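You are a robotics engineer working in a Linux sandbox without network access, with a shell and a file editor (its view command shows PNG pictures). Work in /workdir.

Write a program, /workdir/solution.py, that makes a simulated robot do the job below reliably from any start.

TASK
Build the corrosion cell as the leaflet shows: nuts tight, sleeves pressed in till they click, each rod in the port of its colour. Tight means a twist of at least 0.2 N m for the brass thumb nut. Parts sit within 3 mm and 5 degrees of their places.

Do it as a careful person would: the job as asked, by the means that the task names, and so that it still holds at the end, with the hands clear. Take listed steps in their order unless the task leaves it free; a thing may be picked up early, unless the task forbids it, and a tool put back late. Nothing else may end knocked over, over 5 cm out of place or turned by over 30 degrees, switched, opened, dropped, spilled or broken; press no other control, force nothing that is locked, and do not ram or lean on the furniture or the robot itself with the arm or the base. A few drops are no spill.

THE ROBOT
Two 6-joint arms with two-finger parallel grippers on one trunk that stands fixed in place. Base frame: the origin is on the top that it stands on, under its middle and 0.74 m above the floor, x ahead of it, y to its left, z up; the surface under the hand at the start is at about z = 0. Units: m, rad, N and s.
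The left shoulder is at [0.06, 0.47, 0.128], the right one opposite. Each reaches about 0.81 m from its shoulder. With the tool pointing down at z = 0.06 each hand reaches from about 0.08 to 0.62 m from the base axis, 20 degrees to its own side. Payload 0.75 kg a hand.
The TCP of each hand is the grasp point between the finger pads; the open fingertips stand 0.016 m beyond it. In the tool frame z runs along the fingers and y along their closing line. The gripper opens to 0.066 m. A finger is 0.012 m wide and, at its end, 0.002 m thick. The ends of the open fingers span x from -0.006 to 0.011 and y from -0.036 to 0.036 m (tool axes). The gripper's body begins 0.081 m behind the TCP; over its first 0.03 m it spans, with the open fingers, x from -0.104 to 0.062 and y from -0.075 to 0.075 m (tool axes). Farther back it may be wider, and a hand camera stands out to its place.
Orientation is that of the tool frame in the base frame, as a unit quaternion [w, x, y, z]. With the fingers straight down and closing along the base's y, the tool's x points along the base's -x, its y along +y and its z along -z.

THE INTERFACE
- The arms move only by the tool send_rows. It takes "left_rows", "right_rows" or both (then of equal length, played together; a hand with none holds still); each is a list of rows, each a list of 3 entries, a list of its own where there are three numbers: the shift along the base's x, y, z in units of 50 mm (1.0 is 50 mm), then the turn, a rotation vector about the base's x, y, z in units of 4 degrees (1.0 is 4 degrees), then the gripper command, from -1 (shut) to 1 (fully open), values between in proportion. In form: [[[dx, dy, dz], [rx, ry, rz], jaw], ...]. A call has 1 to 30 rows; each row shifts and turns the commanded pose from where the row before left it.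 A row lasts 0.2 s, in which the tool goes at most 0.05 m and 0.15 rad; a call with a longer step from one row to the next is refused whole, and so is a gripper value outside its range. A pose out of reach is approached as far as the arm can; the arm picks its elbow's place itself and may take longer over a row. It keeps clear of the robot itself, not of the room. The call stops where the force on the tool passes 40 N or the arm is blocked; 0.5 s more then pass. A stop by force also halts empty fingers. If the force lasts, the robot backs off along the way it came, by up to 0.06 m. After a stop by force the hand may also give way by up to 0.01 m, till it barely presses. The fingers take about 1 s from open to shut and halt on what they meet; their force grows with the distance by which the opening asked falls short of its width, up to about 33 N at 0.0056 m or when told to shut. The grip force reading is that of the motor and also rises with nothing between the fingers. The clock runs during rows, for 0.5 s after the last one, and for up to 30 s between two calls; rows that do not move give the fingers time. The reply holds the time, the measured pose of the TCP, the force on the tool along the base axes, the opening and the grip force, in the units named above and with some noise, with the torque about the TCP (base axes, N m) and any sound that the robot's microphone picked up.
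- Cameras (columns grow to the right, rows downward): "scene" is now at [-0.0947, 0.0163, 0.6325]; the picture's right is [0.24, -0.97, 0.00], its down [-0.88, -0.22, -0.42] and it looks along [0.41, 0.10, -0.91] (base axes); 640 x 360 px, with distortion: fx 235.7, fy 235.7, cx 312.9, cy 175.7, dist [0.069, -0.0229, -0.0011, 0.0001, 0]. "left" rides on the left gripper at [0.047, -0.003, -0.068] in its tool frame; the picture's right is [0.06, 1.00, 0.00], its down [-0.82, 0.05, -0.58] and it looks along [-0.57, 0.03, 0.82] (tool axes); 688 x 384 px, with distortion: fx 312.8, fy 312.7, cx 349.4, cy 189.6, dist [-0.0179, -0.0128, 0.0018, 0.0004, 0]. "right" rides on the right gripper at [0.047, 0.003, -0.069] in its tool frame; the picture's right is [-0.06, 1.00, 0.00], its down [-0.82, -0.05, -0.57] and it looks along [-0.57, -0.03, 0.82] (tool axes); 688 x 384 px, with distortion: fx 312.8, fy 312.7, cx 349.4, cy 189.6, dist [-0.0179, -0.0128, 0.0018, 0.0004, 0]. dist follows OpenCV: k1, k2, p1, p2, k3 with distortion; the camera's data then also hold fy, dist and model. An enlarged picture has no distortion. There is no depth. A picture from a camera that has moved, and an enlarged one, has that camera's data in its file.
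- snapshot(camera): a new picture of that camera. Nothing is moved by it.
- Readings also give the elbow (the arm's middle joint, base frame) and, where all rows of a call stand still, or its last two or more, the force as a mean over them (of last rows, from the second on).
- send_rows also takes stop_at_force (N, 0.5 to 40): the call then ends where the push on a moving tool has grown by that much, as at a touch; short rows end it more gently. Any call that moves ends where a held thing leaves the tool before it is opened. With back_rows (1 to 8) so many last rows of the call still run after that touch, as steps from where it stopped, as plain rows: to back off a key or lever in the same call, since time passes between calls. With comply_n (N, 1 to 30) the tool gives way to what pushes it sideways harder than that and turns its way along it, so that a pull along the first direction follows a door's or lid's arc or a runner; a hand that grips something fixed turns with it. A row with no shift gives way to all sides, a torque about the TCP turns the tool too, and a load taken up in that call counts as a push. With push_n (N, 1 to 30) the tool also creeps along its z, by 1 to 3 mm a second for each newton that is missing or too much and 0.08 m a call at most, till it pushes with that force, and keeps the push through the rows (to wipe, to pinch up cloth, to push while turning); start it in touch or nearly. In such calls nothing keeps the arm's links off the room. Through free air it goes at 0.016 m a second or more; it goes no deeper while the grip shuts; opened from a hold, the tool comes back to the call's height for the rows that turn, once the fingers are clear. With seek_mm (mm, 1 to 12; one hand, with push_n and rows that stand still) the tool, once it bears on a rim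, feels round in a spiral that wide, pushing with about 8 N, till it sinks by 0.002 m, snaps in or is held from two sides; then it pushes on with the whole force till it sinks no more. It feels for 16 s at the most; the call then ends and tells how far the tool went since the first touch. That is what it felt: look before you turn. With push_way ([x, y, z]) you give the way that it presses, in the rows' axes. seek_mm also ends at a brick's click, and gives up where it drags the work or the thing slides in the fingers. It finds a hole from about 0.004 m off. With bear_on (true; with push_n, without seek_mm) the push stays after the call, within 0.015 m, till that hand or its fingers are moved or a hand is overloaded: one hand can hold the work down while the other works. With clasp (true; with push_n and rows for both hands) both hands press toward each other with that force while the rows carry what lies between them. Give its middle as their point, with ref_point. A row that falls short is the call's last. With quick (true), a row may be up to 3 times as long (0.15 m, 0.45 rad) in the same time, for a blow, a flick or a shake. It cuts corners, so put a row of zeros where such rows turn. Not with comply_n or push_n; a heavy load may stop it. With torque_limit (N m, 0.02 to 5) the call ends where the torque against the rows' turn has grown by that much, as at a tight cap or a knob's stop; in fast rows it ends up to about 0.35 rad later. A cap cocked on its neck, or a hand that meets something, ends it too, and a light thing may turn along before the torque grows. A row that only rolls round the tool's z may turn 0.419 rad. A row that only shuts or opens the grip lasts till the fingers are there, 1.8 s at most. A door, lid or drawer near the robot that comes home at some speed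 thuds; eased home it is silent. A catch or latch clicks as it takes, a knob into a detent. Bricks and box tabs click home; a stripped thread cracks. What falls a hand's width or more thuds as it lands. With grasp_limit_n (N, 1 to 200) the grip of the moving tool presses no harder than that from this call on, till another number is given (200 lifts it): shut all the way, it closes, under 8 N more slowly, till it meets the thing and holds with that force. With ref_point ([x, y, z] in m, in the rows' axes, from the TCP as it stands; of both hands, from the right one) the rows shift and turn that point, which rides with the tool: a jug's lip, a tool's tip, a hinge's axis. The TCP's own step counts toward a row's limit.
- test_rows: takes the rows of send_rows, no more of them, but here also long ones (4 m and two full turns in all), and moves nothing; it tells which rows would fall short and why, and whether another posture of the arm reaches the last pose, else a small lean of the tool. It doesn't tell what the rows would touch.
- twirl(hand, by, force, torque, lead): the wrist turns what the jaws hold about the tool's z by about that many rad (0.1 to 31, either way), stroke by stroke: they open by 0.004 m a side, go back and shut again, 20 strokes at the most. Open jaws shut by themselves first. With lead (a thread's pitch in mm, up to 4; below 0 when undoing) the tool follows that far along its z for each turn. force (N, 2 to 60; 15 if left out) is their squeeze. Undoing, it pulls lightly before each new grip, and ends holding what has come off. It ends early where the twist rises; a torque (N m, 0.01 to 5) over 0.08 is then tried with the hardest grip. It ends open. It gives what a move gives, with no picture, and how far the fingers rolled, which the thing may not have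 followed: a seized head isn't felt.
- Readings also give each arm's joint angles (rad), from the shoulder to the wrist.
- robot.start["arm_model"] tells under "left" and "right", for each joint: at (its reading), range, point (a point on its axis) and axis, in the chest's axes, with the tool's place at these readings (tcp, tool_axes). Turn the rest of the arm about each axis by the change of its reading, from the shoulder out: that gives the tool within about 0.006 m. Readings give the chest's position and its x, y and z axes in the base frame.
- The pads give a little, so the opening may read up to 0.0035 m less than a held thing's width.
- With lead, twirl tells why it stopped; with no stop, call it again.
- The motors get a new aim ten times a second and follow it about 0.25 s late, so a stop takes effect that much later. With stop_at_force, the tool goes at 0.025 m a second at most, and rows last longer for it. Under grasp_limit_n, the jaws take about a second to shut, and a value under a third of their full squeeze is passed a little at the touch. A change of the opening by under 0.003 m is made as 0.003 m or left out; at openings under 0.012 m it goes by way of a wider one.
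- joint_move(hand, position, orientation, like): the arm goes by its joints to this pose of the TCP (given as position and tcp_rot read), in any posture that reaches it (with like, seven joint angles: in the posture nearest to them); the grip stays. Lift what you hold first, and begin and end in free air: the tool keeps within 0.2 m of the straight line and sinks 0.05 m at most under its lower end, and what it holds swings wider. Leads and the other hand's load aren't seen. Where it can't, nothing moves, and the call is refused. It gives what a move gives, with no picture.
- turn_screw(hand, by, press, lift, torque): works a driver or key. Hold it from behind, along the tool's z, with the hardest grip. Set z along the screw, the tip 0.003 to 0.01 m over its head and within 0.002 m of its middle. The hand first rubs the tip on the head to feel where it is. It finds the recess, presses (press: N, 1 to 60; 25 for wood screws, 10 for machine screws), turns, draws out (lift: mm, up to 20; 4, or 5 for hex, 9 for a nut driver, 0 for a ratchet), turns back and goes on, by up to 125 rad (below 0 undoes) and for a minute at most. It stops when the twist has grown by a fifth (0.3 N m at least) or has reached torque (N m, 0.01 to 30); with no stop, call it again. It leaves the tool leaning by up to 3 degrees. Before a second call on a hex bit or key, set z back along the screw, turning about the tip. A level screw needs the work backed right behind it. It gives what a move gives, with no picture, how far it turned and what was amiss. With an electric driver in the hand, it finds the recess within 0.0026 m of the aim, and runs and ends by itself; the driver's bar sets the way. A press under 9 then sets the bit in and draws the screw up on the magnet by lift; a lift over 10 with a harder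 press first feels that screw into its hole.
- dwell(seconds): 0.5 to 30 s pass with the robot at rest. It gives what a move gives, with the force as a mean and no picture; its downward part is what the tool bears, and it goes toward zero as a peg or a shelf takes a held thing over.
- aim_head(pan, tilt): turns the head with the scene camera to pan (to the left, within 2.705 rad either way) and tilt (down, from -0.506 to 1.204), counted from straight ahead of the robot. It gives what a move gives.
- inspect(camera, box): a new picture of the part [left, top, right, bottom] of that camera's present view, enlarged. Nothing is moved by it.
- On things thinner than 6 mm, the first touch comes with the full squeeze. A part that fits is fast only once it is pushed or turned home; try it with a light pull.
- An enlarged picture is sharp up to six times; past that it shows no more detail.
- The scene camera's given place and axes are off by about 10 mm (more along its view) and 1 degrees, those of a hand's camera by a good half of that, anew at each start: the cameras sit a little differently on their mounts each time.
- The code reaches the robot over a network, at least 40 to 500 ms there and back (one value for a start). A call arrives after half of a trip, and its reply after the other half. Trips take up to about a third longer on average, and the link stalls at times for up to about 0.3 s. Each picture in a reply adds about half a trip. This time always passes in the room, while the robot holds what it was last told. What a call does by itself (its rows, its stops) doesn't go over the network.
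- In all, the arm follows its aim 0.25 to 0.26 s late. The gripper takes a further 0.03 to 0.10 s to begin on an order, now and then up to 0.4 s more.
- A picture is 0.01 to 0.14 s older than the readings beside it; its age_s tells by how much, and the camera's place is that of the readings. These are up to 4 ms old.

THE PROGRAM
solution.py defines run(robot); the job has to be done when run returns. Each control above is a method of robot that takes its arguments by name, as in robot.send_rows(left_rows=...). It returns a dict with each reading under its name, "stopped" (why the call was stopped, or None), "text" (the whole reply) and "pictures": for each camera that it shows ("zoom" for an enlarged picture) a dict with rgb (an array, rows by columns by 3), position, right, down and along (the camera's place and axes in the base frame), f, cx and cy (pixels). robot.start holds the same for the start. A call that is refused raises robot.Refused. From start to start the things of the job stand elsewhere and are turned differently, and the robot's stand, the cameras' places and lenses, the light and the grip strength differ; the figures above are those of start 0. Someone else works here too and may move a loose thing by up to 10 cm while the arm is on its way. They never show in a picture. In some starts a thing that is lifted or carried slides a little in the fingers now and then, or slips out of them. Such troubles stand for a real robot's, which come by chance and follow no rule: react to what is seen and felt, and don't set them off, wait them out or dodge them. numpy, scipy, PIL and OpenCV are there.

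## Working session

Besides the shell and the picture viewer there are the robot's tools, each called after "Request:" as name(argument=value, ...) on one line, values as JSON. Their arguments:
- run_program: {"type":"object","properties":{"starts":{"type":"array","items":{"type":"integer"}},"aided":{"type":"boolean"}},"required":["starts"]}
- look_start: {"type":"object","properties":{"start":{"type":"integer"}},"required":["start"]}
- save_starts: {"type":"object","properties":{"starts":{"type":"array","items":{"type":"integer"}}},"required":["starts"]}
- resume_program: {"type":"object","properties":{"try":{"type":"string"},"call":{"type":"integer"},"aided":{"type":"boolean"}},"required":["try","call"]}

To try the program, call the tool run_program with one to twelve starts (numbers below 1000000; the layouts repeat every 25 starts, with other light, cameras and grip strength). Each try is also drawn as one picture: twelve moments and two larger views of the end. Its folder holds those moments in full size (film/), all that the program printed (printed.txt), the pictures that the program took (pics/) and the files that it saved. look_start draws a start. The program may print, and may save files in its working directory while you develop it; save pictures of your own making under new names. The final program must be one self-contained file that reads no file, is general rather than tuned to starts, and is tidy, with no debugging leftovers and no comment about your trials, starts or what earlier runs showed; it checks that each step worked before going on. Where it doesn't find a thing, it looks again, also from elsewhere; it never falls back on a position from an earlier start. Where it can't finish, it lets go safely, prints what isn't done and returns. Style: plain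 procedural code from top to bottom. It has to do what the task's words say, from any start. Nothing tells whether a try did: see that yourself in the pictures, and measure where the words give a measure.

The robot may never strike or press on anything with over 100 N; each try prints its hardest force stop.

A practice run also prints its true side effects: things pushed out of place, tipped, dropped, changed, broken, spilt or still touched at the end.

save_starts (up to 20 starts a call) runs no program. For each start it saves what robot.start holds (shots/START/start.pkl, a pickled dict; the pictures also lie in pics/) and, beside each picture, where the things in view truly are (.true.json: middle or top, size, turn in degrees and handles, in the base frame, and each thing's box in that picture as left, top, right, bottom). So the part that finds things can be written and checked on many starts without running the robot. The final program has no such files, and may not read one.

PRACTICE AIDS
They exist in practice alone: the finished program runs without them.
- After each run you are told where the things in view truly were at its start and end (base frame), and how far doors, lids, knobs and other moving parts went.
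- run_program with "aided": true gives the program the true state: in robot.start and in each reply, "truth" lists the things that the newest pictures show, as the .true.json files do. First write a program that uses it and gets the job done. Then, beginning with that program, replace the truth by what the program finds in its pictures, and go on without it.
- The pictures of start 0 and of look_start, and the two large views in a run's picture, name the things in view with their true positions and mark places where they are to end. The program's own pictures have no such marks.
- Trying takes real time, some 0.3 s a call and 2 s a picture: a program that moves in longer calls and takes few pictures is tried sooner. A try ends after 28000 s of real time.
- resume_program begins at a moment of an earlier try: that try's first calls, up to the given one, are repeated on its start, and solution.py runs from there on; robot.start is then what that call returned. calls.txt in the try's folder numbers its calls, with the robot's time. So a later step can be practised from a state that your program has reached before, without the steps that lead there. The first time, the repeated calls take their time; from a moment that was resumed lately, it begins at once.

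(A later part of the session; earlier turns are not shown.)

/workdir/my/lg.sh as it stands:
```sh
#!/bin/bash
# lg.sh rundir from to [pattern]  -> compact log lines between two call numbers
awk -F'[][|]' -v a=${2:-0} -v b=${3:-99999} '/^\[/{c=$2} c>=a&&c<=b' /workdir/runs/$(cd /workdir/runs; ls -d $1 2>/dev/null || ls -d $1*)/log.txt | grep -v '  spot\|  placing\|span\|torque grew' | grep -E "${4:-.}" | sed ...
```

Request:
run_program(starts=[0,2,3,4,5,7,9,11,13,16,18,19], aided=true)

```text
start 0: the program ran to its end; ended at 1411 s after 870 calls; force stops 0; side effects: none; picture: runs/032_start0/film.png
truly, at the start (base frame, m): cell stand middle [0.163, -0.066, 0.06], turned -65.0 degrees; glass jar middle [0.121, 0.155, 0.041], turned -83.0 degrees; orange rim gasket middle [0.361, 0.117, 0.006], turned -66.0 degrees; white cell lid middle [0.322, 0.402, 0.014], turned -25.0 degrees; green specimen rod middle [0.38, -0.273, 0.077], turned -90.0 degrees; purple gas tube middle [0.38, -0.365, 0.068], turned -90.0 degrees; red graphite rod middle [0.38, -0.135, 0.068], turned -90.0 degrees; red graphite rod middle [0.38, -0.319, 0.068], turned -90.0 degrees; blue reference electrode middle [0.38, -0.227, 0.068], turned -90.0 degrees; yellow temperature probe middle [0.38, -0.181, 0.068], turned -90.0 degrees; brass thumb nut middle [0.26, -0.205, 0.008], turned -141.0 degrees; brass thumb nut middle [0.178, -0.325, 0.008], turned -135.0 degrees; brass thumb nut middle [0.278, -0.297, 0.008], turned -71.0 degrees; black port sleeve middle [0.234, -0.438, 0.012], turned -91.0 degrees; black port sleeve middle [0.202, -0.208, 0.012], turned -50.0 degrees; black port sleeve middle [0.059, -0.3, 0.012], turned 75.0 degrees
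truly, at the end (base frame, m): cell stand middle [0.164, -0.066, 0.06], turned -66.0 degrees; white cell lid middle [0.164, -0.065, 0.108], turned -66.0 degrees; green specimen rod middle [0.164, -0.065, 0.101], turned -90.0 degrees; purple gas tube middle [0.194, -0.052, 0.092], turned 95.0 degrees; red graphite rod middle [0.161, -0.032, 0.092], turned -85.0 degrees; red graphite rod middle [0.186, -0.09, 0.092], turned -70.0 degrees; blue reference electrode middle [0.132, -0.058, 0.092], turned -116.0 degrees; yellow temperature probe middle [0.147, -0.093, 0.092], turned -129.0 degrees; brass thumb nut middle [0.108, -0.032, 0.111], turned -111.0 degrees; brass thumb nut middle [0.223, -0.039, 0.111], turned 159.0 degrees; brass thumb nut middle [0.151, -0.129, 0.111], turned -80.0 degrees; black port sleeve middle [0.147, -0.094, 0.107], turned -20.0 degrees; black port sleeve middle [0.194, -0.052, 0.107], turned 50.0 degrees; black port sleeve middle [0.186, -0.09, 0.107], turned 86.0 degrees; black port sleeve middle [0.16, -0.032, 0.107], turned -9.0 degrees; black port sleeve middle [0.132, -0.058, 0.107], turned 178.0 degrees
The cell is built.
calls 870 clock 1411 real 3016

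start 2: the program ran to its end; ended at 1705 s after 1005 calls; force stops 0; side effects: none; picture: runs/032_start2/film.png
truly, at the start (base frame, m): cell stand middle [0.326, -0.06, 0.06], turned -88.0 degrees; glass jar middle [0.158, -0.043, 0.041], turned -8.0 degrees; orange rim gasket middle [0.406, 0.137, 0.006], turned -106.0 degrees; white cell lid middle [0.314, 0.32, 0.014], turned -18.0 degrees; green specimen rod middle [0.409, -0.319, 0.077], turned -94.0 degrees; purple gas tube middle [0.403, -0.41, 0.068], turned -94.0 degrees; red graphite rod middle [0.419, -0.181, 0.068], turned -94.0 degrees; red graphite rod middle [0.406, -0.364, 0.068], turned -94.0 degrees; blue reference electrode middle [0.412, -0.273, 0.068], turned -94.0 degrees; yellow temperature probe middle [0.415, -0.227, 0.068], turned -94.0 degrees; brass thumb nut middle [0.188, -0.137, 0.008], turned 78.0 degrees; brass thumb nut middle [0.139, -0.234, 0.008], turned -49.0 degrees; brass thumb nut middle [0.28, -0.341, 0.008], turned -164.0 degrees; black port sleeve middle [0.448, -0.062, 0.012], turned -96.0 degrees; black port sleeve middle [0.273, -0.182, 0.012], turned 177.0 degrees; black port sleeve middle [0.487, -0.466, 0.012], turned -170.0 degrees
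truly, at the end (base frame, m): cell stand middle [0.326, -0.058, 0.06], turned -89.0 degrees; glass jar middle [0.326, -0.058, 0.05], turned -58.0 degrees; white cell lid middle [0.327, -0.058, 0.108], turned -89.0 degrees; green specimen rod middle [0.327, -0.058, 0.101], turned -107.0 degrees; purple gas tube middle [0.359, -0.057, 0.092], turned 32.0 degrees; red graphite rod middle [0.336, -0.026, 0.092], turned -102.0 degrees; red graphite rod middle [0.337, -0.089, 0.092], turned 72.0 degrees; blue reference electrode middle [0.3, -0.039, 0.092], turned -131.0 degrees; yellow temperature probe middle [0.3, -0.077, 0.092], turned -143.0 degrees; brass thumb nut middle [0.288, -0.005, 0.111], turned 71.0 degrees; brass thumb nut middle [0.391, -0.057, 0.111], turned -39.0 degrees; brass thumb nut middle [0.29, -0.112, 0.111], turned -133.0 degrees; black port sleeve middle [0.327, -0.058, 0.125], turned -176.0 degrees; black port sleeve middle [0.3, -0.038, 0.107], turned -98.0 degrees; black port sleeve middle [0.36, -0.057, 0.107], turned -147.0 degrees; black port sleeve middle [0.337, -0.026, 0.107], turned -56.0 degrees
the nut does not enter its seat; trying again
the sleeve does not enter its seat; trying again
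The cell is built.
calls 1005 clock 1705 real 3513

start 3: the program ran to its end; ended at 1798 s after 913 calls; force stops 0; side effects: none; picture: runs/032_start3/film.png
truly, at the start (base frame, m): cell stand middle [0.201, 0.011, 0.06], turned 84.0 degrees; glass jar middle [0.195, 0.169, 0.041], turned -81.0 degrees; orange rim gasket middle [0.365, 0.076, 0.006], turned 80.0 degrees; white cell lid middle [0.446, 0.364, 0.014], turned 111.0 degrees; green specimen rod middle [0.357, -0.321, 0.077], turned -92.0 degrees; purple gas tube middle [0.354, -0.413, 0.068], turned -91.0 degrees; red graphite rod middle [0.36, -0.183, 0.068], turned -91.0 degrees; red graphite rod middle [0.356, -0.367, 0.068], turned -91.0 degrees; blue reference electrode middle [0.358, -0.275, 0.068], turned -91.0 degrees; yellow temperature probe middle [0.359, -0.229, 0.068], turned -92.0 degrees; brass thumb nut middle [0.055, -0.152, 0.008], turned -156.0 degrees; brass thumb nut middle [0.241, -0.142, 0.008], turned -91.0 degrees; brass thumb nut middle [0.424, -0.313, 0.008], turned -32.0 degrees; black port sleeve middle [0.366, -0.116, 0.012], turned -125.0 degrees; black port sleeve middle [0.119, -0.283, 0.012], turned 152.0 degrees; black port sleeve middle [0.184, -0.309, 0.012], turned 141.0 degrees
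truly, at the end (base frame, m): cell stand middle [0.201, 0.009, 0.06], turned 82.0 degrees; glass jar middle [0.2, 0.009, 0.05], turned -173.0 degrees; orange rim gasket middle [0.2, 0.009, 0.088], turned 22.0 degrees; white cell lid middle [0.2, 0.009, 0.108], turned 82.0 degrees; green specimen rod middle [0.2, 0.009, 0.101], turned -87.0 degrees; purple gas tube middle [0.168, 0.014, 0.092], turned -116.0 degrees; red graphite rod middle [0.186, -0.021, 0.092], turned -99.0 degrees; red graphite rod middle [0.195, 0.041, 0.092], turned -51.0 degrees; blue reference electrode middle [0.224, -0.014, 0.092], turned 2.0 degrees; yellow temperature probe middle [0.23, 0.024, 0.092], turned -169.0 degrees; brass thumb nut middle [0.137, 0.018, 0.111], turned 121.0 degrees; brass thumb nut middle [0.23, -0.049, 0.111], turned -133.0 degrees; brass thumb nut middle [0.245, 0.057, 0.111], turned 159.0 degrees; black port sleeve middle [0.224, -0.014, 0.107], turned -136.0 degrees; black port sleeve middle [0.2, 0.009, 0.125], turned 150.0 degrees; black port sleeve middle [0.186, -0.021, 0.107], turned 160.0 degrees
the right arm finds no clear way; trying again
the right arm finds no clear way; trying again
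The cell is built.
calls 913 clock 1798 real 3521

start 4: the program ran to its end; ended at 1802 s after 922 calls; force stops 0; side effects: none; picture: runs/032_start4/film.png
truly, at the start (base frame, m): cell stand middle [0.242, -0.028, 0.06], turned -92.0 degrees; glass jar middle [0.167, 0.173, 0.041], turned -104.0 degrees; orange rim gasket middle [0.354, 0.145, 0.006], turned -102.0 degrees; white cell lid middle [0.286, 0.358, 0.014], turned 43.0 degrees; green specimen rod middle [0.388, -0.201, 0.077], turned -89.0 degrees; purple gas tube middle [0.389, -0.293, 0.068], turned -89.0 degrees; red graphite rod middle [0.385, -0.063, 0.068], turned -89.0 degrees; red graphite rod middle [0.388, -0.247, 0.068], turned -89.0 degrees; blue reference electrode middle [0.387, -0.155, 0.068], turned -89.0 degrees; yellow temperature probe middle [0.386, -0.109, 0.068], turned -89.0 degrees; brass thumb nut middle [0.309, -0.187, 0.008], turned -150.0 degrees; brass thumb nut middle [0.378, -0.375, 0.008], turned 164.0 degrees; brass thumb nut middle [0.168, -0.333, 0.008], turned 53.0 degrees; black port sleeve middle [0.126, -0.077, 0.012], turned 99.0 degrees; black port sleeve middle [0.393, -0.506, 0.012], turned -110.0 degrees; black port sleeve middle [0.547, -0.245, 0.012], turned 79.0 degrees
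truly, at the end (base frame, m): cell stand middle [0.242, -0.029, 0.06], turned -93.0 degrees; glass jar middle [0.241, -0.029, 0.05], turned -76.0 degrees; orange rim gasket middle [0.241, -0.029, 0.088], turned -125.0 degrees; white cell lid middle [0.242, -0.029, 0.108], turned -93.0 degrees; green specimen rod middle [0.242, -0.029, 0.101], turned -102.0 degrees; purple gas tube middle [0.275, -0.031, 0.092], turned 28.0 degrees; red graphite rod middle [0.251, -0.061, 0.092], turned -103.0 degrees; red graphite rod middle [0.254, 0.002, 0.092], turned -103.0 degrees; blue reference electrode middle [0.217, -0.008, 0.092], turned -142.0 degrees; yellow temperature probe middle [0.215, -0.047, 0.092], turned -156.0 degrees; brass thumb nut middle [0.307, -0.033, 0.111], turned 135.0 degrees; brass thumb nut middle [0.202, -0.081, 0.111], turned 104.0 degrees; brass thumb nut middle [0.207, 0.026, 0.111], turned 18.0 degrees; black port sleeve middle [0.251, -0.061, 0.107], turned 120.0 degrees; black port sleeve middle [0.275, -0.031, 0.107], turned -73.0 degrees; black port sleeve middle [0.242, -0.029, 0.125], turned 150.0 degrees
The cell is built.
calls 922 clock 1802 real 3521

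start 5: the program ran to its end; ended at 1432 s after 887 calls; force stops 0; side effects: none; picture: runs/032_start5/film.png
truly, at the start (base frame, m): cell stand middle [0.157, 0.018, 0.06], turned -106.0 degrees; glass jar middle [0.395, 0.381, 0.041], turned -134.0 degrees; orange rim gasket middle [0.349, 0.078, 0.006], turned 78.0 degrees; white cell lid middle [0.208, 0.265, 0.014], turned -79.0 degrees; green specimen rod middle [0.391, -0.258, 0.077], turned -91.0 degrees; purple gas tube middle [0.39, -0.35, 0.068], turned -91.0 degrees; red graphite rod middle [0.393, -0.12, 0.068], turned -91.0 degrees; red graphite rod middle [0.39, -0.304, 0.068], turned -91.0 degrees; blue reference electrode middle [0.392, -0.212, 0.068], turned -91.0 degrees; yellow temperature probe middle [0.392, -0.166, 0.068], turned -91.0 degrees; brass thumb nut middle [0.455, -0.451, 0.008], turned -9.0 degrees; brass thumb nut middle [0.128, -0.119, 0.008], turned 106.0 degrees; brass thumb nut middle [0.352, -0.421, 0.008], turned 6.0 degrees; black port sleeve middle [0.318, -0.029, 0.012], turned -155.0 degrees; black port sleeve middle [0.303, -0.374, 0.012], turned -134.0 degrees; black port sleeve middle [0.282, -0.094, 0.012], turned -172.0 degrees
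truly, at the end (base frame, m): cell stand middle [0.156, 0.017, 0.06], turned -104.0 degrees; glass jar middle [0.155, 0.018, 0.05], turned -174.0 degrees; orange rim gasket middle [0.154, 0.018, 0.088], turned -1.0 degrees; white cell lid middle [0.155, 0.017, 0.108], turned -105.0 degrees; green specimen rod middle [0.155, 0.017, 0.101], turned -90.0 degrees; purple gas tube middle [0.187, 0.009, 0.092], turned 30.0 degrees; red graphite rod middle [0.173, 0.045, 0.092], turned -125.0 degrees; red graphite rod middle [0.157, -0.016, 0.092], turned -101.0 degrees; blue reference electrode middle [0.134, 0.042, 0.092], turned -11.0 degrees; yellow temperature probe middle [0.124, 0.005, 0.092], turned -165.0 degrees; brass thumb nut middle [0.106, -0.025, 0.111], turned 2.0 degrees; brass thumb nut middle [0.133, 0.078, 0.111], turned 99.0 degrees; brass thumb nut middle [0.218, 0.001, 0.111], turned 89.0 degrees; black port sleeve middle [0.157, -0.016, 0.107], turned -105.0 degrees; black port sleeve middle [0.187, 0.009, 0.107], turned 32.0 degrees; black port sleeve middle [0.173, 0.045, 0.107], turned 178.0 degrees
the stand is not where it was; trying again
the nut is not where it was; trying again
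the right arm was stopped on its way: stopped in row 6 (right hand): the held thing left the tool; the commanded pose is now the measured one; trying again
The cell is built.
calls 887 clock 1432 real 3043

start 7: the program ran to its end; ended at 2144 s after 1303 calls; force stops 0; side effects: none; picture: runs/032_start7/film.png
truly, at the start (base frame, m): cell stand middle [0.33, 0.0, 0.06], turned -90.0 degrees; glass jar middle [0.205, 0.16, 0.041], turned -85.0 degrees; orange rim gasket middle [0.424, 0.176, 0.006], turned -84.0 degrees; white cell lid middle [0.336, 0.39, 0.014], turned 139.0 degrees; green specimen rod middle [0.45, -0.31, 0.077], turned -90.0 degrees; purple gas tube middle [0.451, -0.402, 0.068], turned -90.0 degrees; red graphite rod middle [0.449, -0.172, 0.068], turned -90.0 degrees; red graphite rod middle [0.451, -0.356, 0.068], turned -90.0 degrees; blue reference electrode middle [0.45, -0.264, 0.068], turned -90.0 degrees; yellow temperature probe middle [0.45, -0.218, 0.068], turned -90.0 degrees; brass thumb nut middle [0.563, -0.232, 0.008], turned 84.0 degrees; brass thumb nut middle [0.514, -0.326, 0.008], turned -59.0 degrees; brass thumb nut middle [0.247, -0.443, 0.008], turned 116.0 degrees; black port sleeve middle [0.32, -0.131, 0.012], turned -115.0 degrees; black port sleeve middle [0.257, -0.222, 0.012], turned -22.0 degrees; black port sleeve middle [0.389, -0.269, 0.012], turned -109.0 degrees
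truly, at the end (base frame, m): cell stand middle [0.33, -0.002, 0.06], turned -91.0 degrees; glass jar middle [0.33, -0.001, 0.05], turned -62.0 degrees; white cell lid middle [0.33, -0.002, 0.108], turned -91.0 degrees; green specimen rod middle [0.33, -0.002, 0.101], turned -107.0 degrees; purple gas tube middle [0.452, -0.402, 0.068], turned -88.0 degrees; red graphite rod middle [0.341, 0.029, 0.092], turned -111.0 degrees; red graphite rod middle [0.339, -0.033, 0.092], turned -105.0 degrees; blue reference electrode middle [0.304, 0.018, 0.092], turned -121.0 degrees; yellow temperature probe middle [0.303, -0.02, 0.092], turned -144.0 degrees; brass thumb nut middle [0.292, -0.054, 0.111], turned 170.0 degrees; brass thumb nut middle [0.395, -0.003, 0.112], turned -59.0 degrees; brass thumb nut middle [0.294, 0.052, 0.111], turned -125.0 degrees; black port sleeve middle [0.304, 0.018, 0.107], turned -71.0 degrees; black port sleeve middle [0.33, -0.002, 0.125], turned -28.0 degrees; black port sleeve middle [0.363, -0.002, 0.107], turned -75.0 degrees; black port sleeve middle [0.341, 0.03, 0.107], turned 100.0 degrees
the right arm finds no clear way; trying again
the right arm finds no clear way; trying again
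a nut does not get tight; trying again
the purple rod does not enter its seat; trying again
the purple rod sticks above its seat; trying again
the purple rod does not enter its seat; trying again
Stopped: the purple rod does not enter its seat
Not done: purple rod not in place
calls 1303 clock 2144 real 4440

start 9: the program ran to its end; ended at 1710 s after 862 calls; force stops 0; side effects: none; picture: runs/032_start9/film.png
truly, at the start (base frame, m): cell stand middle [0.186, 0.011, 0.06], turned 96.0 degrees; glass jar middle [0.207, 0.178, 0.041], turned -103.0 degrees; orange rim gasket middle [0.354, 0.181, 0.006], turned -102.0 degrees; white cell lid middle [0.305, 0.372, 0.014], turned -60.0 degrees; green specimen rod middle [0.361, -0.3, 0.077], turned -89.0 degrees; purple gas tube middle [0.363, -0.392, 0.068], turned -89.0 degrees; red graphite rod middle [0.359, -0.162, 0.068], turned -89.0 degrees; red graphite rod middle [0.362, -0.346, 0.068], turned -89.0 degrees; blue reference electrode middle [0.361, -0.254, 0.068], turned -89.0 degrees; yellow temperature probe middle [0.36, -0.208, 0.068], turned -89.0 degrees; brass thumb nut middle [0.323, 0.062, 0.008], turned -56.0 degrees; brass thumb nut middle [0.295, -0.486, 0.008], turned 164.0 degrees; brass thumb nut middle [0.424, -0.265, 0.008], turned -3.0 degrees; black port sleeve middle [0.393, -0.027, 0.012], turned -150.0 degrees; black port sleeve middle [0.344, -0.024, 0.012], turned 65.0 degrees; black port sleeve middle [0.475, -0.383, 0.012], turned -136.0 degrees
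truly, at the end (base frame, m): cell stand middle [0.185, 0.007, 0.06], turned 96.0 degrees; glass jar middle [0.185, 0.006, 0.05], turned 152.0 degrees; white cell lid middle [0.185, 0.006, 0.108], turned 96.0 degrees; green specimen rod middle [0.186, 0.007, 0.103], turned -99.0 degrees; purple gas tube middle [0.153, 0.003, 0.092], turned -94.0 degrees; red graphite rod middle [0.173, 0.037, 0.092], turned -64.0 degrees; red graphite rod middle [0.179, -0.026, 0.092], turned 61.0 degrees; blue reference electrode middle [0.214, -0.01, 0.092], turned 30.0 degrees; yellow temperature probe middle [0.21, 0.028, 0.092], turned -145.0 degrees; brass thumb nut middle [0.217, 0.063, 0.111], turned 118.0 degrees; brass thumb nut middle [0.121, 0.0, 0.111], turned 143.0 degrees; brass thumb nut middle [0.228, -0.043, 0.111], turned 15.0 degrees; black port sleeve middle [0.186, 0.007, 0.126], turned -133.0 degrees; black port sleeve middle [0.21, 0.028, 0.107], turned 106.0 degrees; black port sleeve middle [0.178, -0.026, 0.107], turned -70.0 degrees; black port sleeve middle [0.172, 0.037, 0.107], turned 149.0 degrees
the jar is not where it was; trying again
The cell is built.
calls 862 clock 1710 real 3392

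start 11: the program ran to its end; ended at 1736 s after 1004 calls; force stops 0; side effects: none; picture: runs/032_start11/film.png
truly, at the start (base frame, m): cell stand middle [0.252, -0.006, 0.06], turned -93.0 degrees; glass jar middle [0.172, 0.195, 0.041], turned -63.0 degrees; orange rim gasket middle [0.359, 0.194, 0.006], turned -93.0 degrees; white cell lid middle [0.36, 0.36, 0.014], turned 80.0 degrees; green specimen rod middle [0.393, -0.292, 0.077], turned -87.0 degrees; purple gas tube middle [0.397, -0.384, 0.068], turned -87.0 degrees; red graphite rod middle [0.386, -0.154, 0.068], turned -87.0 degrees; red graphite rod middle [0.395, -0.338, 0.068], turned -87.0 degrees; blue reference electrode middle [0.391, -0.246, 0.068], turned -87.0 degrees; yellow temperature probe middle [0.388, -0.2, 0.068], turned -87.0 degrees; brass thumb nut middle [0.369, -0.47, 0.008], turned 104.0 degrees; brass thumb nut middle [0.234, -0.202, 0.008], turned -105.0 degrees; brass thumb nut middle [0.125, -0.032, 0.008], turned -28.0 degrees; black port sleeve middle [0.265, -0.141, 0.012], turned 36.0 degrees; black port sleeve middle [0.395, 0.016, 0.012], turned -8.0 degrees; black port sleeve middle [0.393, -0.102, 0.012], turned -71.0 degrees
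truly, at the end (base frame, m): cell stand middle [0.252, -0.005, 0.06], turned -93.0 degrees; glass jar middle [0.253, -0.006, 0.05], turned -31.0 degrees; white cell lid middle [0.253, -0.005, 0.108], turned -93.0 degrees; green specimen rod middle [0.253, -0.005, 0.103], turned -95.0 degrees; purple gas tube middle [0.286, -0.007, 0.092], turned -99.0 degrees; red graphite rod middle [0.265, 0.026, 0.092], turned -102.0 degrees; red graphite rod middle [0.261, -0.036, 0.092], turned 65.0 degrees; blue reference electrode middle [0.227, 0.016, 0.092], turned 5.0 degrees; yellow temperature probe middle [0.225, -0.023, 0.092], turned -149.0 degrees; brass thumb nut middle [0.212, -0.056, 0.111], turned 71.0 degrees; brass thumb nut middle [0.317, -0.009, 0.111], turned -70.0 degrees; brass thumb nut middle [0.218, 0.05, 0.111], turned -36.0 degrees; black port sleeve middle [0.225, -0.022, 0.107], turned 143.0 degrees; black port sleeve middle [0.265, 0.026, 0.107], turned -65.0 degrees; black port sleeve middle [0.286, -0.006, 0.107], turned 4.0 degrees; black port sleeve middle [0.261, -0.036, 0.107], turned -65.0 degrees
the left arm's views do not agree; trying again
the sleeve does not enter its seat; trying again
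The cell is built.
calls 1004 clock 1736 real 3339

start 13: the program ran to its end; ended at 547 s after 270 calls; force stops 0; side effects: tc nut1 is still touched; picture: runs/032_start13/film.png
truly, at the start (base frame, m): cell stand middle [0.33, 0.0, 0.06], turned -90.0 degrees; glass jar middle [0.15, 0.142, 0.041], turned -61.0 degrees; orange rim gasket middle [0.391, 0.158, 0.006], turned -80.0 degrees; white cell lid middle [0.369, 0.351, 0.014], turned -45.0 degrees; green specimen rod middle [0.413, -0.28, 0.077], turned -82.0 degrees; purple gas tube middle [0.426, -0.371, 0.068], turned -82.0 degrees; red graphite rod middle [0.393, -0.143, 0.068], turned -82.0 degrees; red graphite rod middle [0.419, -0.325, 0.068], turned -82.0 degrees; blue reference electrode middle [0.406, -0.234, 0.068], turned -82.0 degrees; yellow temperature probe middle [0.4, -0.189, 0.068], turned -82.0 degrees; brass thumb nut middle [0.453, 0.028, 0.008], turned -74.0 degrees; brass thumb nut middle [0.568, -0.234, 0.008], turned -37.0 degrees; brass thumb nut middle [0.305, -0.174, 0.008], turned 173.0 degrees; black port sleeve middle [0.155, -0.004, 0.012], turned 126.0 degrees; black port sleeve middle [0.276, -0.385, 0.012], turned 156.0 degrees; black port sleeve middle [0.276, -0.29, 0.012], turned 116.0 degrees
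truly, at the end (base frame, m): cell stand middle [0.33, 0.0, 0.06], turned -90.0 degrees; glass jar middle [0.33, -0.001, 0.05], turned -12.0 degrees; white cell lid middle [0.33, 0.0, 0.108], turned -90.0 degrees; green specimen rod middle [0.413, -0.28, 0.077], turned -82.0 degrees; purple gas tube middle [0.426, -0.371, 0.068], turned -82.0 degrees; red graphite rod middle [0.393, -0.143, 0.068], turned -82.0 degrees; red graphite rod middle [0.419, -0.325, 0.068], turned -82.0 degrees; blue reference electrode middle [0.406, -0.234, 0.068], turned -82.0 degrees; yellow temperature probe middle [0.4, -0.189, 0.068], turned -82.0 degrees; brass thumb nut middle [0.292, 0.053, 0.119], turned -20.0 degrees; brass thumb nut middle [0.569, -0.237, 0.158], turned -38.0 degrees; brass thumb nut middle [0.395, 0.0, 0.119], turned 176.0 degrees; black port sleeve middle [0.155, -0.004, 0.012], turned 126.0 degrees; black port sleeve middle [0.276, -0.385, 0.012], turned 156.0 degrees; black port sleeve middle [0.276, -0.29, 0.012], turned 116.0 degrees; black port sleeve middle [0.31, -0.116, 0.012], turned -157.0 degrees
the right arm finds no clear way; trying again
Stopped: the right arm finds no clear way
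The right hand is not clear: the right arm finds no clear way
Not done: nut not fast, nut not fast, nut not in place, sleeve not in place, sleeve not in place, sleeve not in place, sleeve not in place, sleeve not in place, sleeve not in place, green rod not in place, red rod not in place, red rod not in place, yellow rod not in place, blue rod not in place, purple rod not in place
calls 270 clock 546 real 910

start 16: the program ran to its end; ended at 1814 s after 905 calls; force stops 0; side effects: none; picture: runs/032_start16/film.png
truly, at the start (base frame, m): cell stand middle [0.347, -0.042, 0.06], turned -94.0 degrees; glass jar middle [0.422, 0.265, 0.041], turned -3.0 degrees; orange rim gasket middle [0.344, 0.14, 0.006], turned -92.0 degrees; white cell lid middle [0.114, 0.176, 0.014], turned 172.0 degrees; green specimen rod middle [0.414, -0.341, 0.077], turned -95.0 degrees; purple gas tube middle [0.406, -0.433, 0.068], turned -95.0 degrees; red graphite rod middle [0.427, -0.204, 0.068], turned -95.0 degrees; red graphite rod middle [0.41, -0.387, 0.068], turned -95.0 degrees; blue reference electrode middle [0.418, -0.296, 0.068], turned -95.0 degrees; yellow temperature probe middle [0.423, -0.25, 0.068], turned -95.0 degrees; brass thumb nut middle [0.524, -0.355, 0.008], turned 70.0 degrees; brass thumb nut middle [0.336, -0.195, 0.008], turned -166.0 degrees; brass thumb nut middle [0.287, -0.342, 0.008], turned 85.0 degrees; black port sleeve middle [0.206, -0.435, 0.012], turned 27.0 degrees; black port sleeve middle [0.252, -0.271, 0.012], turned -108.0 degrees; black port sleeve middle [0.177, -0.134, 0.012], turned 6.0 degrees
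truly, at the end (base frame, m): cell stand middle [0.348, -0.045, 0.06], turned -97.0 degrees; glass jar middle [0.349, -0.045, 0.05], turned -11.0 degrees; orange rim gasket middle [0.348, -0.044, 0.088], turned 164.0 degrees; white cell lid middle [0.348, -0.044, 0.108], turned -97.0 degrees; green specimen rod middle [0.348, -0.044, 0.101], turned -117.0 degrees; purple gas tube middle [0.381, -0.048, 0.092], turned -93.0 degrees; red graphite rod middle [0.362, -0.015, 0.092], turned 91.0 degrees; red graphite rod middle [0.355, -0.077, 0.092], turned 58.0 degrees; blue reference electrode middle [0.324, -0.022, 0.092], turned -122.0 degrees; yellow temperature probe middle [0.319, -0.06, 0.092], turned -152.0 degrees; brass thumb nut middle [0.304, -0.093, 0.111], turned 75.0 degrees; brass thumb nut middle [0.412, -0.053, 0.111], turned 160.0 degrees; brass thumb nut middle [0.317, 0.012, 0.111], turned 83.0 degrees; black port sleeve middle [0.348, -0.044, 0.125], turned 74.0 degrees; black port sleeve middle [0.362, -0.015, 0.107], turned -89.0 degrees; black port sleeve middle [0.355, -0.077, 0.107], turned 9.0 degrees
the gasket is not where it was; trying again
the right arm finds no clear way; trying again
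the right arm finds no clear way; trying again
the right arm finds no clear way; trying again
the right arm finds no clear way; trying again
The cell is built.
calls 905 clock 1814 real 3422

start 18: the program ran to its end; ended at 1819 s after 1042 calls; force stops 0; side effects: none; picture: runs/032_start18/film.png
truly, at the start (base frame, m): cell stand middle [0.268, 0.009, 0.06], turned -86.0 degrees; glass jar middle [0.237, 0.174, 0.041], turned -69.0 degrees; orange rim gasket middle [0.375, 0.165, 0.006], turned -90.0 degrees; white cell lid middle [0.35, 0.397, 0.014], turned -84.0 degrees; green specimen rod middle [0.38, -0.273, 0.077], turned -90.0 degrees; purple gas tube middle [0.38, -0.365, 0.068], turned -90.0 degrees; red graphite rod middle [0.38, -0.135, 0.068], turned -90.0 degrees; red graphite rod middle [0.38, -0.319, 0.068], turned -90.0 degrees; blue reference electrode middle [0.38, -0.227, 0.068], turned -90.0 degrees; yellow temperature probe middle [0.38, -0.181, 0.068], turned -90.0 degrees; brass thumb nut middle [0.514, -0.238, 0.008], turned -142.0 degrees; brass thumb nut middle [0.164, -0.335, 0.008], turned 123.0 degrees; brass thumb nut middle [0.208, -0.408, 0.008], turned 101.0 degrees; black port sleeve middle [0.131, -0.151, 0.012], turned -30.0 degrees; black port sleeve middle [0.585, -0.323, 0.012], turned -136.0 degrees; black port sleeve middle [0.107, 0.022, 0.012], turned 112.0 degrees
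truly, at the end (base frame, m): cell stand middle [0.268, 0.01, 0.06], turned -86.0 degrees; glass jar middle [0.267, 0.01, 0.05], turned -67.0 degrees; orange rim gasket middle [0.268, 0.01, 0.088], turned -153.0 degrees; white cell lid middle [0.268, 0.01, 0.108], turned -86.0 degrees; green specimen rod middle [0.268, 0.01, 0.101], turned -106.0 degrees; purple gas tube middle [0.301, 0.012, 0.092], turned 17.0 degrees; red graphite rod middle [0.276, 0.042, 0.092], turned -77.0 degrees; red graphite rod middle [0.28, -0.02, 0.092], turned -95.0 degrees; blue reference electrode middle [0.24, 0.028, 0.092], turned -122.0 degrees; yellow temperature probe middle [0.243, -0.011, 0.092], turned -145.0 degrees; brass thumb nut middle [0.235, -0.046, 0.111], turned 2.0 degrees; brass thumb nut middle [0.333, 0.015, 0.111], turned -128.0 degrees; brass thumb nut middle [0.227, 0.061, 0.111], turned -89.0 degrees; black port sleeve middle [0.268, 0.01, 0.124], turned -35.0 degrees; black port sleeve middle [0.24, 0.028, 0.107], turned -7.0 degrees; black port sleeve middle [0.276, 0.042, 0.107], turned 47.0 degrees
the jar is not where it was; trying again
the right arm finds no clear way; trying again
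the right arm finds no clear way; trying again
the right arm finds no clear way; trying again
the right arm finds no clear way; trying again
the right arm finds no clear way; trying again
The cell is built.
calls 1042 clock 1819 real 3568

start 19: the program ran to its end; ended at 1067 s after 577 calls; force stops 0; side effects: tc sleeve4 is still touched; picture: runs/032_start19/film.png
truly, at the start (base frame, m): cell stand middle [0.298, 0.0, 0.06], turned -91.0 degrees; glass jar middle [0.11, 0.171, 0.041], turned -2.0 degrees; orange rim gasket middle [0.37, 0.168, 0.006], turned -95.0 degrees; white cell lid middle [0.255, 0.347, 0.014], turned -168.0 degrees; green specimen rod middle [0.365, -0.283, 0.077], turned -91.0 degrees; purple gas tube middle [0.364, -0.375, 0.068], turned -91.0 degrees; red graphite rod middle [0.367, -0.145, 0.068], turned -91.0 degrees; red graphite rod middle [0.365, -0.329, 0.068], turned -91.0 degrees; blue reference electrode middle [0.366, -0.237, 0.068], turned -91.0 degrees; yellow temperature probe middle [0.367, -0.191, 0.068], turned -91.0 degrees; brass thumb nut middle [0.177, -0.122, 0.008], turned -66.0 degrees; brass thumb nut middle [0.183, -0.344, 0.008], turned 8.0 degrees; brass thumb nut middle [0.182, -0.071, 0.008], turned 17.0 degrees; black port sleeve middle [0.221, 0.111, 0.012], turned 126.0 degrees; black port sleeve middle [0.439, -0.347, 0.012], turned 154.0 degrees; black port sleeve middle [0.132, -0.061, 0.012], turned -13.0 degrees
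truly, at the end (base frame, m): cell stand middle [0.299, -0.002, 0.06], turned -93.0 degrees; glass jar middle [0.298, -0.001, 0.05], turned 45.0 degrees; white cell lid middle [0.299, -0.002, 0.108], turned -93.0 degrees; green specimen rod middle [0.365, -0.283, 0.077], turned -91.0 degrees; purple gas tube middle [0.364, -0.375, 0.068], turned -91.0 degrees; red graphite rod middle [0.367, -0.145, 0.068], turned -91.0 degrees; red graphite rod middle [0.365, -0.329, 0.068], turned -91.0 degrees; blue reference electrode middle [0.366, -0.237, 0.068], turned -91.0 degrees; yellow temperature probe middle [0.367, -0.191, 0.068], turned -91.0 degrees; brass thumb nut middle [0.364, -0.005, 0.111], turned 72.0 degrees; brass thumb nut middle [0.259, -0.054, 0.111], turned 23.0 degrees; brass thumb nut middle [0.264, 0.053, 0.111], turned 163.0 degrees; black port sleeve middle [0.273, 0.019, 0.107], turned -91.0 degrees; black port sleeve middle [0.439, -0.347, 0.012], turned 154.0 degrees; black port sleeve middle [0.132, -0.061, 0.012], turned -13.0 degrees; black port sleeve middle [0.26, -0.327, 0.012], turned 128.0 degrees
the nut is not where it was; trying again
the right arm finds no clear way; trying again
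Stopped: the right arm finds no clear way
The right hand is not clear: the right arm finds no clear way
Not done: sleeve not in place, sleeve not in place, sleeve not in place, sleeve not in place, green rod not in place, red rod not in place, red rod not in place, yellow rod not in place, blue rod not in place, purple rod not in place
calls 577 clock 1067 real 1986
```

```bash
cd /workdir && pkill -f 'sleep 10'; sort -n /tmp/mem.log | head -1
for s in 9 11; do echo == $s; my/lg.sh 032_start$s/ 0 9999 'PLAN sleeve|seated sleeve|snap|heard|seated green|STEP press' 2>/dev/null; done; sed -i 's#runs/$1\*/log.txt#runs/$(cd /workdir/runs; ls -d $1 2>/dev/null || ls -d $1*)/log.txt#' my/lg.sh; for s in 9 11; do echo == $s; my/lg.sh 032_start$s 0 9999 'PLAN sleeve|seated sleeve|snap|heard|seated green|STEP press'; done; grep -h END runs/032*/log.txt | tr '\n' ' '
```

```text
Terminated                 sleep 10
== 9
== 11
== 9
491 PLAN sleeve right [90. 5.] 2.5580772355435166
517 > send_rows F [-1.8, -7.4, 13.2] w 0.0198 | heard: snap
522 seated sleeve [-0.25 0.01 0.82]
522 PLAN sleeve right [40. 0.] 2.0834220367387464
552 > send_rows F [-3.6, -8.3, 21.1] w 0.0198 | heard: snap
557 seated sleeve [ 0.04 -0.19 0.7 ]
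557 PLAN sleeve right [30. 0.] 2.0699137085689254
590 > send_rows F [-1.8, -5.1, 15.7] w 0.0198 | heard: snap
595 seated sleeve [-0.11 -0.02 0.56]
595 PLAN sleeve right [200. -10.] 3.1569180663522975
628 > send_rows F [-2.5, -15.0, 17.3] w 0.0198 | heard: snap
633 seated sleeve [-0.07 -0.15 0.57]
633 PLAN sleeve right [10. 0.] 2.065409264097836
662 > send_rows F [-2.8, -9.1, 6.6] w 0.0198 | heard: snap
667 seated sleeve [-0.18 -0.06 0.84]
667 PLAN sleeve right [50. 0.] 2.1930935384164476
687 > send_rows F [-1.1, -3.3, 9.9] w 0.0198 | heard: snap
688 > send_rows F [2.0, 8.8, 2.4] w 0.0198 | heard: pop
692 seated sleeve [0.03 0.16 1.8 ]
720 seated green rod [ 0.23 -0.41 2.11]
== 11
513 PLAN sleeve right [300. 15.] 4.438455857389884
539 seated sleeve [0.02 0.12 1.03]
539 PLAN sleeve right [20. 0.] 2.0886915665855796
560 > send_rows F [-2.8, -8.5, 12.6] w 0.0199 | heard: snap
565 seated sleeve [-0.05 -0.2 0.85]
565 PLAN sleeve right [70. 0.] 2.5098631955937125
628 PLAN sleeve right [310. -10.] 2.939590236660893
661 > send_rows F [-2.1, -6.2, 17.3] w 0.0198 | heard: snap
666 seated sleeve [-0.16 0.08 0.83]
666 PLAN sleeve right [30. 0.] 2.497028784138261
707 seated sleeve [-0.17 -0.13 1.07]
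707 PLAN sleeve left [330. 0.] 2.6422141666758288
737 > send_rows F [-3.2, 8.9, 4.6] w 0.0199 | heard: snap
742 seated sleeve [0.07 0.18 0.87]
742 PLAN sleeve right [30. 0.] 2.2078323838532707
774 > send_rows F [-6.4, -15.2, 13.0] w 0.0199 | heard: snap
779 seated sleeve [-0.11 -0.15 0.68]
779 STEP press_home [] 
792 > send_rows F [-1.3, -3.4, 16.1] w 0.0139 | heard: snap
794 STEP press_home [] 
806 > send_rows F [-3.2, -7.5, 12.3] w 0.0133 | heard: snap
832 > send_rows F [-1.0, -2.2, -0.9] w 0.0146 | heard: pop
839 seated green rod [ 0.05 -0.95 2.03]
[870|1411|3016] END rss 282 MB cpu 99 [1004|1736|3339] END rss 329 MB cpu 119 [270|546|910] END rss 282 MB cpu 65 [905|1814|3422] END rss 296 MB cpu 110 [1042|1819|3568] END rss 289 MB cpu 119 [577|1067|1986] END rss 299 MB cpu 81 [1005|1705|3513] END rss 282 MB cpu 111 [913|1798|3521] END rss 310 MB cpu 109 [922|1802|3521] END rss 328 MB cpu 103 [887|1432|3043] END rss 330 MB cpu 114 [1303|2144|4440] END rss 331 MB cpu 118 [862|1710|3392] END rss 329 MB cpu 107 
```

```bash
cd /workdir && ls src my runs | head -100 && wc -l src/* && cat build.sh && cat my/lg.sh
```

```text
my:
__pycache__
a.png
b.png
backup
dev.py
devlib.py
ed.py
fing0.py
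fing1.py
kin.py
lg.sh
lidba.py
lidposes.pkl
m0.png
m12.png
m18.png
m6.png
meas1.py
meas2.py
meas3.py
mont.py
show.py
sv.py
t1.py
t10.py
t11.py
t12.py
t13.py
t14.py
t15.py
t16.py
t17.py
t2.py
t3.py
t4.py
t5.py
t6.py
t7.py
t8.py
t9.py
tile.py
vis0.py
x1.py
x10.py
x11.py
x12.py
x13.py
x14.py
x15.py
x16.py
x17.py
x2.py
x3.py
x4.py
x5.py
x6.py
x7.py
x8.py
x9.py
x_common.py
y1.py
y2.py
z_hooks.py

runs:
002_start1
003_start1
004_start1
005_start1
006_start3
007_start3
008_start4
008_start9
009_start13
009_start4
010_start13
010_start4
011_start13
011_start4
012_start4
013_start13
014_start13
015_start13
016_start13
017_start13
018_start1
018_start13
018_start4
019_start13
020_start13
021_start13
022_start13
023_start13
024_start13
025_start13
026_start13
027_start0
027_start11
027_start14
  150 src/a_geometry.py
  190 src/b_parts.py
  218 src/c_vision.py
  267 src/d_motion.py
  141 src/e_look.py
  227 src/f_find.py
  254 src/g_handle.py
  131 src/h_survey.py
  227 src/i_steps.py
   81 src/z_main.py
 1886 total
#!/bin/bash
# build.sh dev [extra main]  -> development build;  build.sh final -> final program
cd /workdir
join() { for f in src/[a-z]_*.py; do sed -e :a -e '/^\n*$/{$d;N;ba' -e '}' "$f"; echo; echo; done | sed -e :a -e '/^\n*$/{$d;N;ba' -e '}'; }
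if [ "$1" = final ]; then join | grep -vE '^\s*note\(' > solution.py; else shift; (join; echo; cat my/z_hooks.py "$@") > solution.py; fi
python3 -m py_compile solution.py && echo built $(wc -l < solution.py)
#!/bin/bash
# lg.sh rundir from to [pattern]  -> compact log lines between two call numbers
awk -F'[][|]' -v a=${2:-0} -v b=${3:-99999} '/^\[/{c=$2} c>=a&&c<=b' /workdir/runs/$(cd /workdir/runs; ls -d $1 2>/dev/null || ls -d $1*)/log.txt | grep -v '  spot\|  placing\|span\|torque grew' | grep -E "${4:-.}" | sed -E 's/ TRUE/ T/g; s/\| tilt/|/g; s/^\[([0-9]+)\|[0-9]+\|[0-9]+\]/\1/; s/ was \([^)]*\)//; s/ +/ /g; s/yaw //g; s/-0\.0 /0 /g; s/ 0\.0 / 0 /g' | cut -c1-${W:-170}
```

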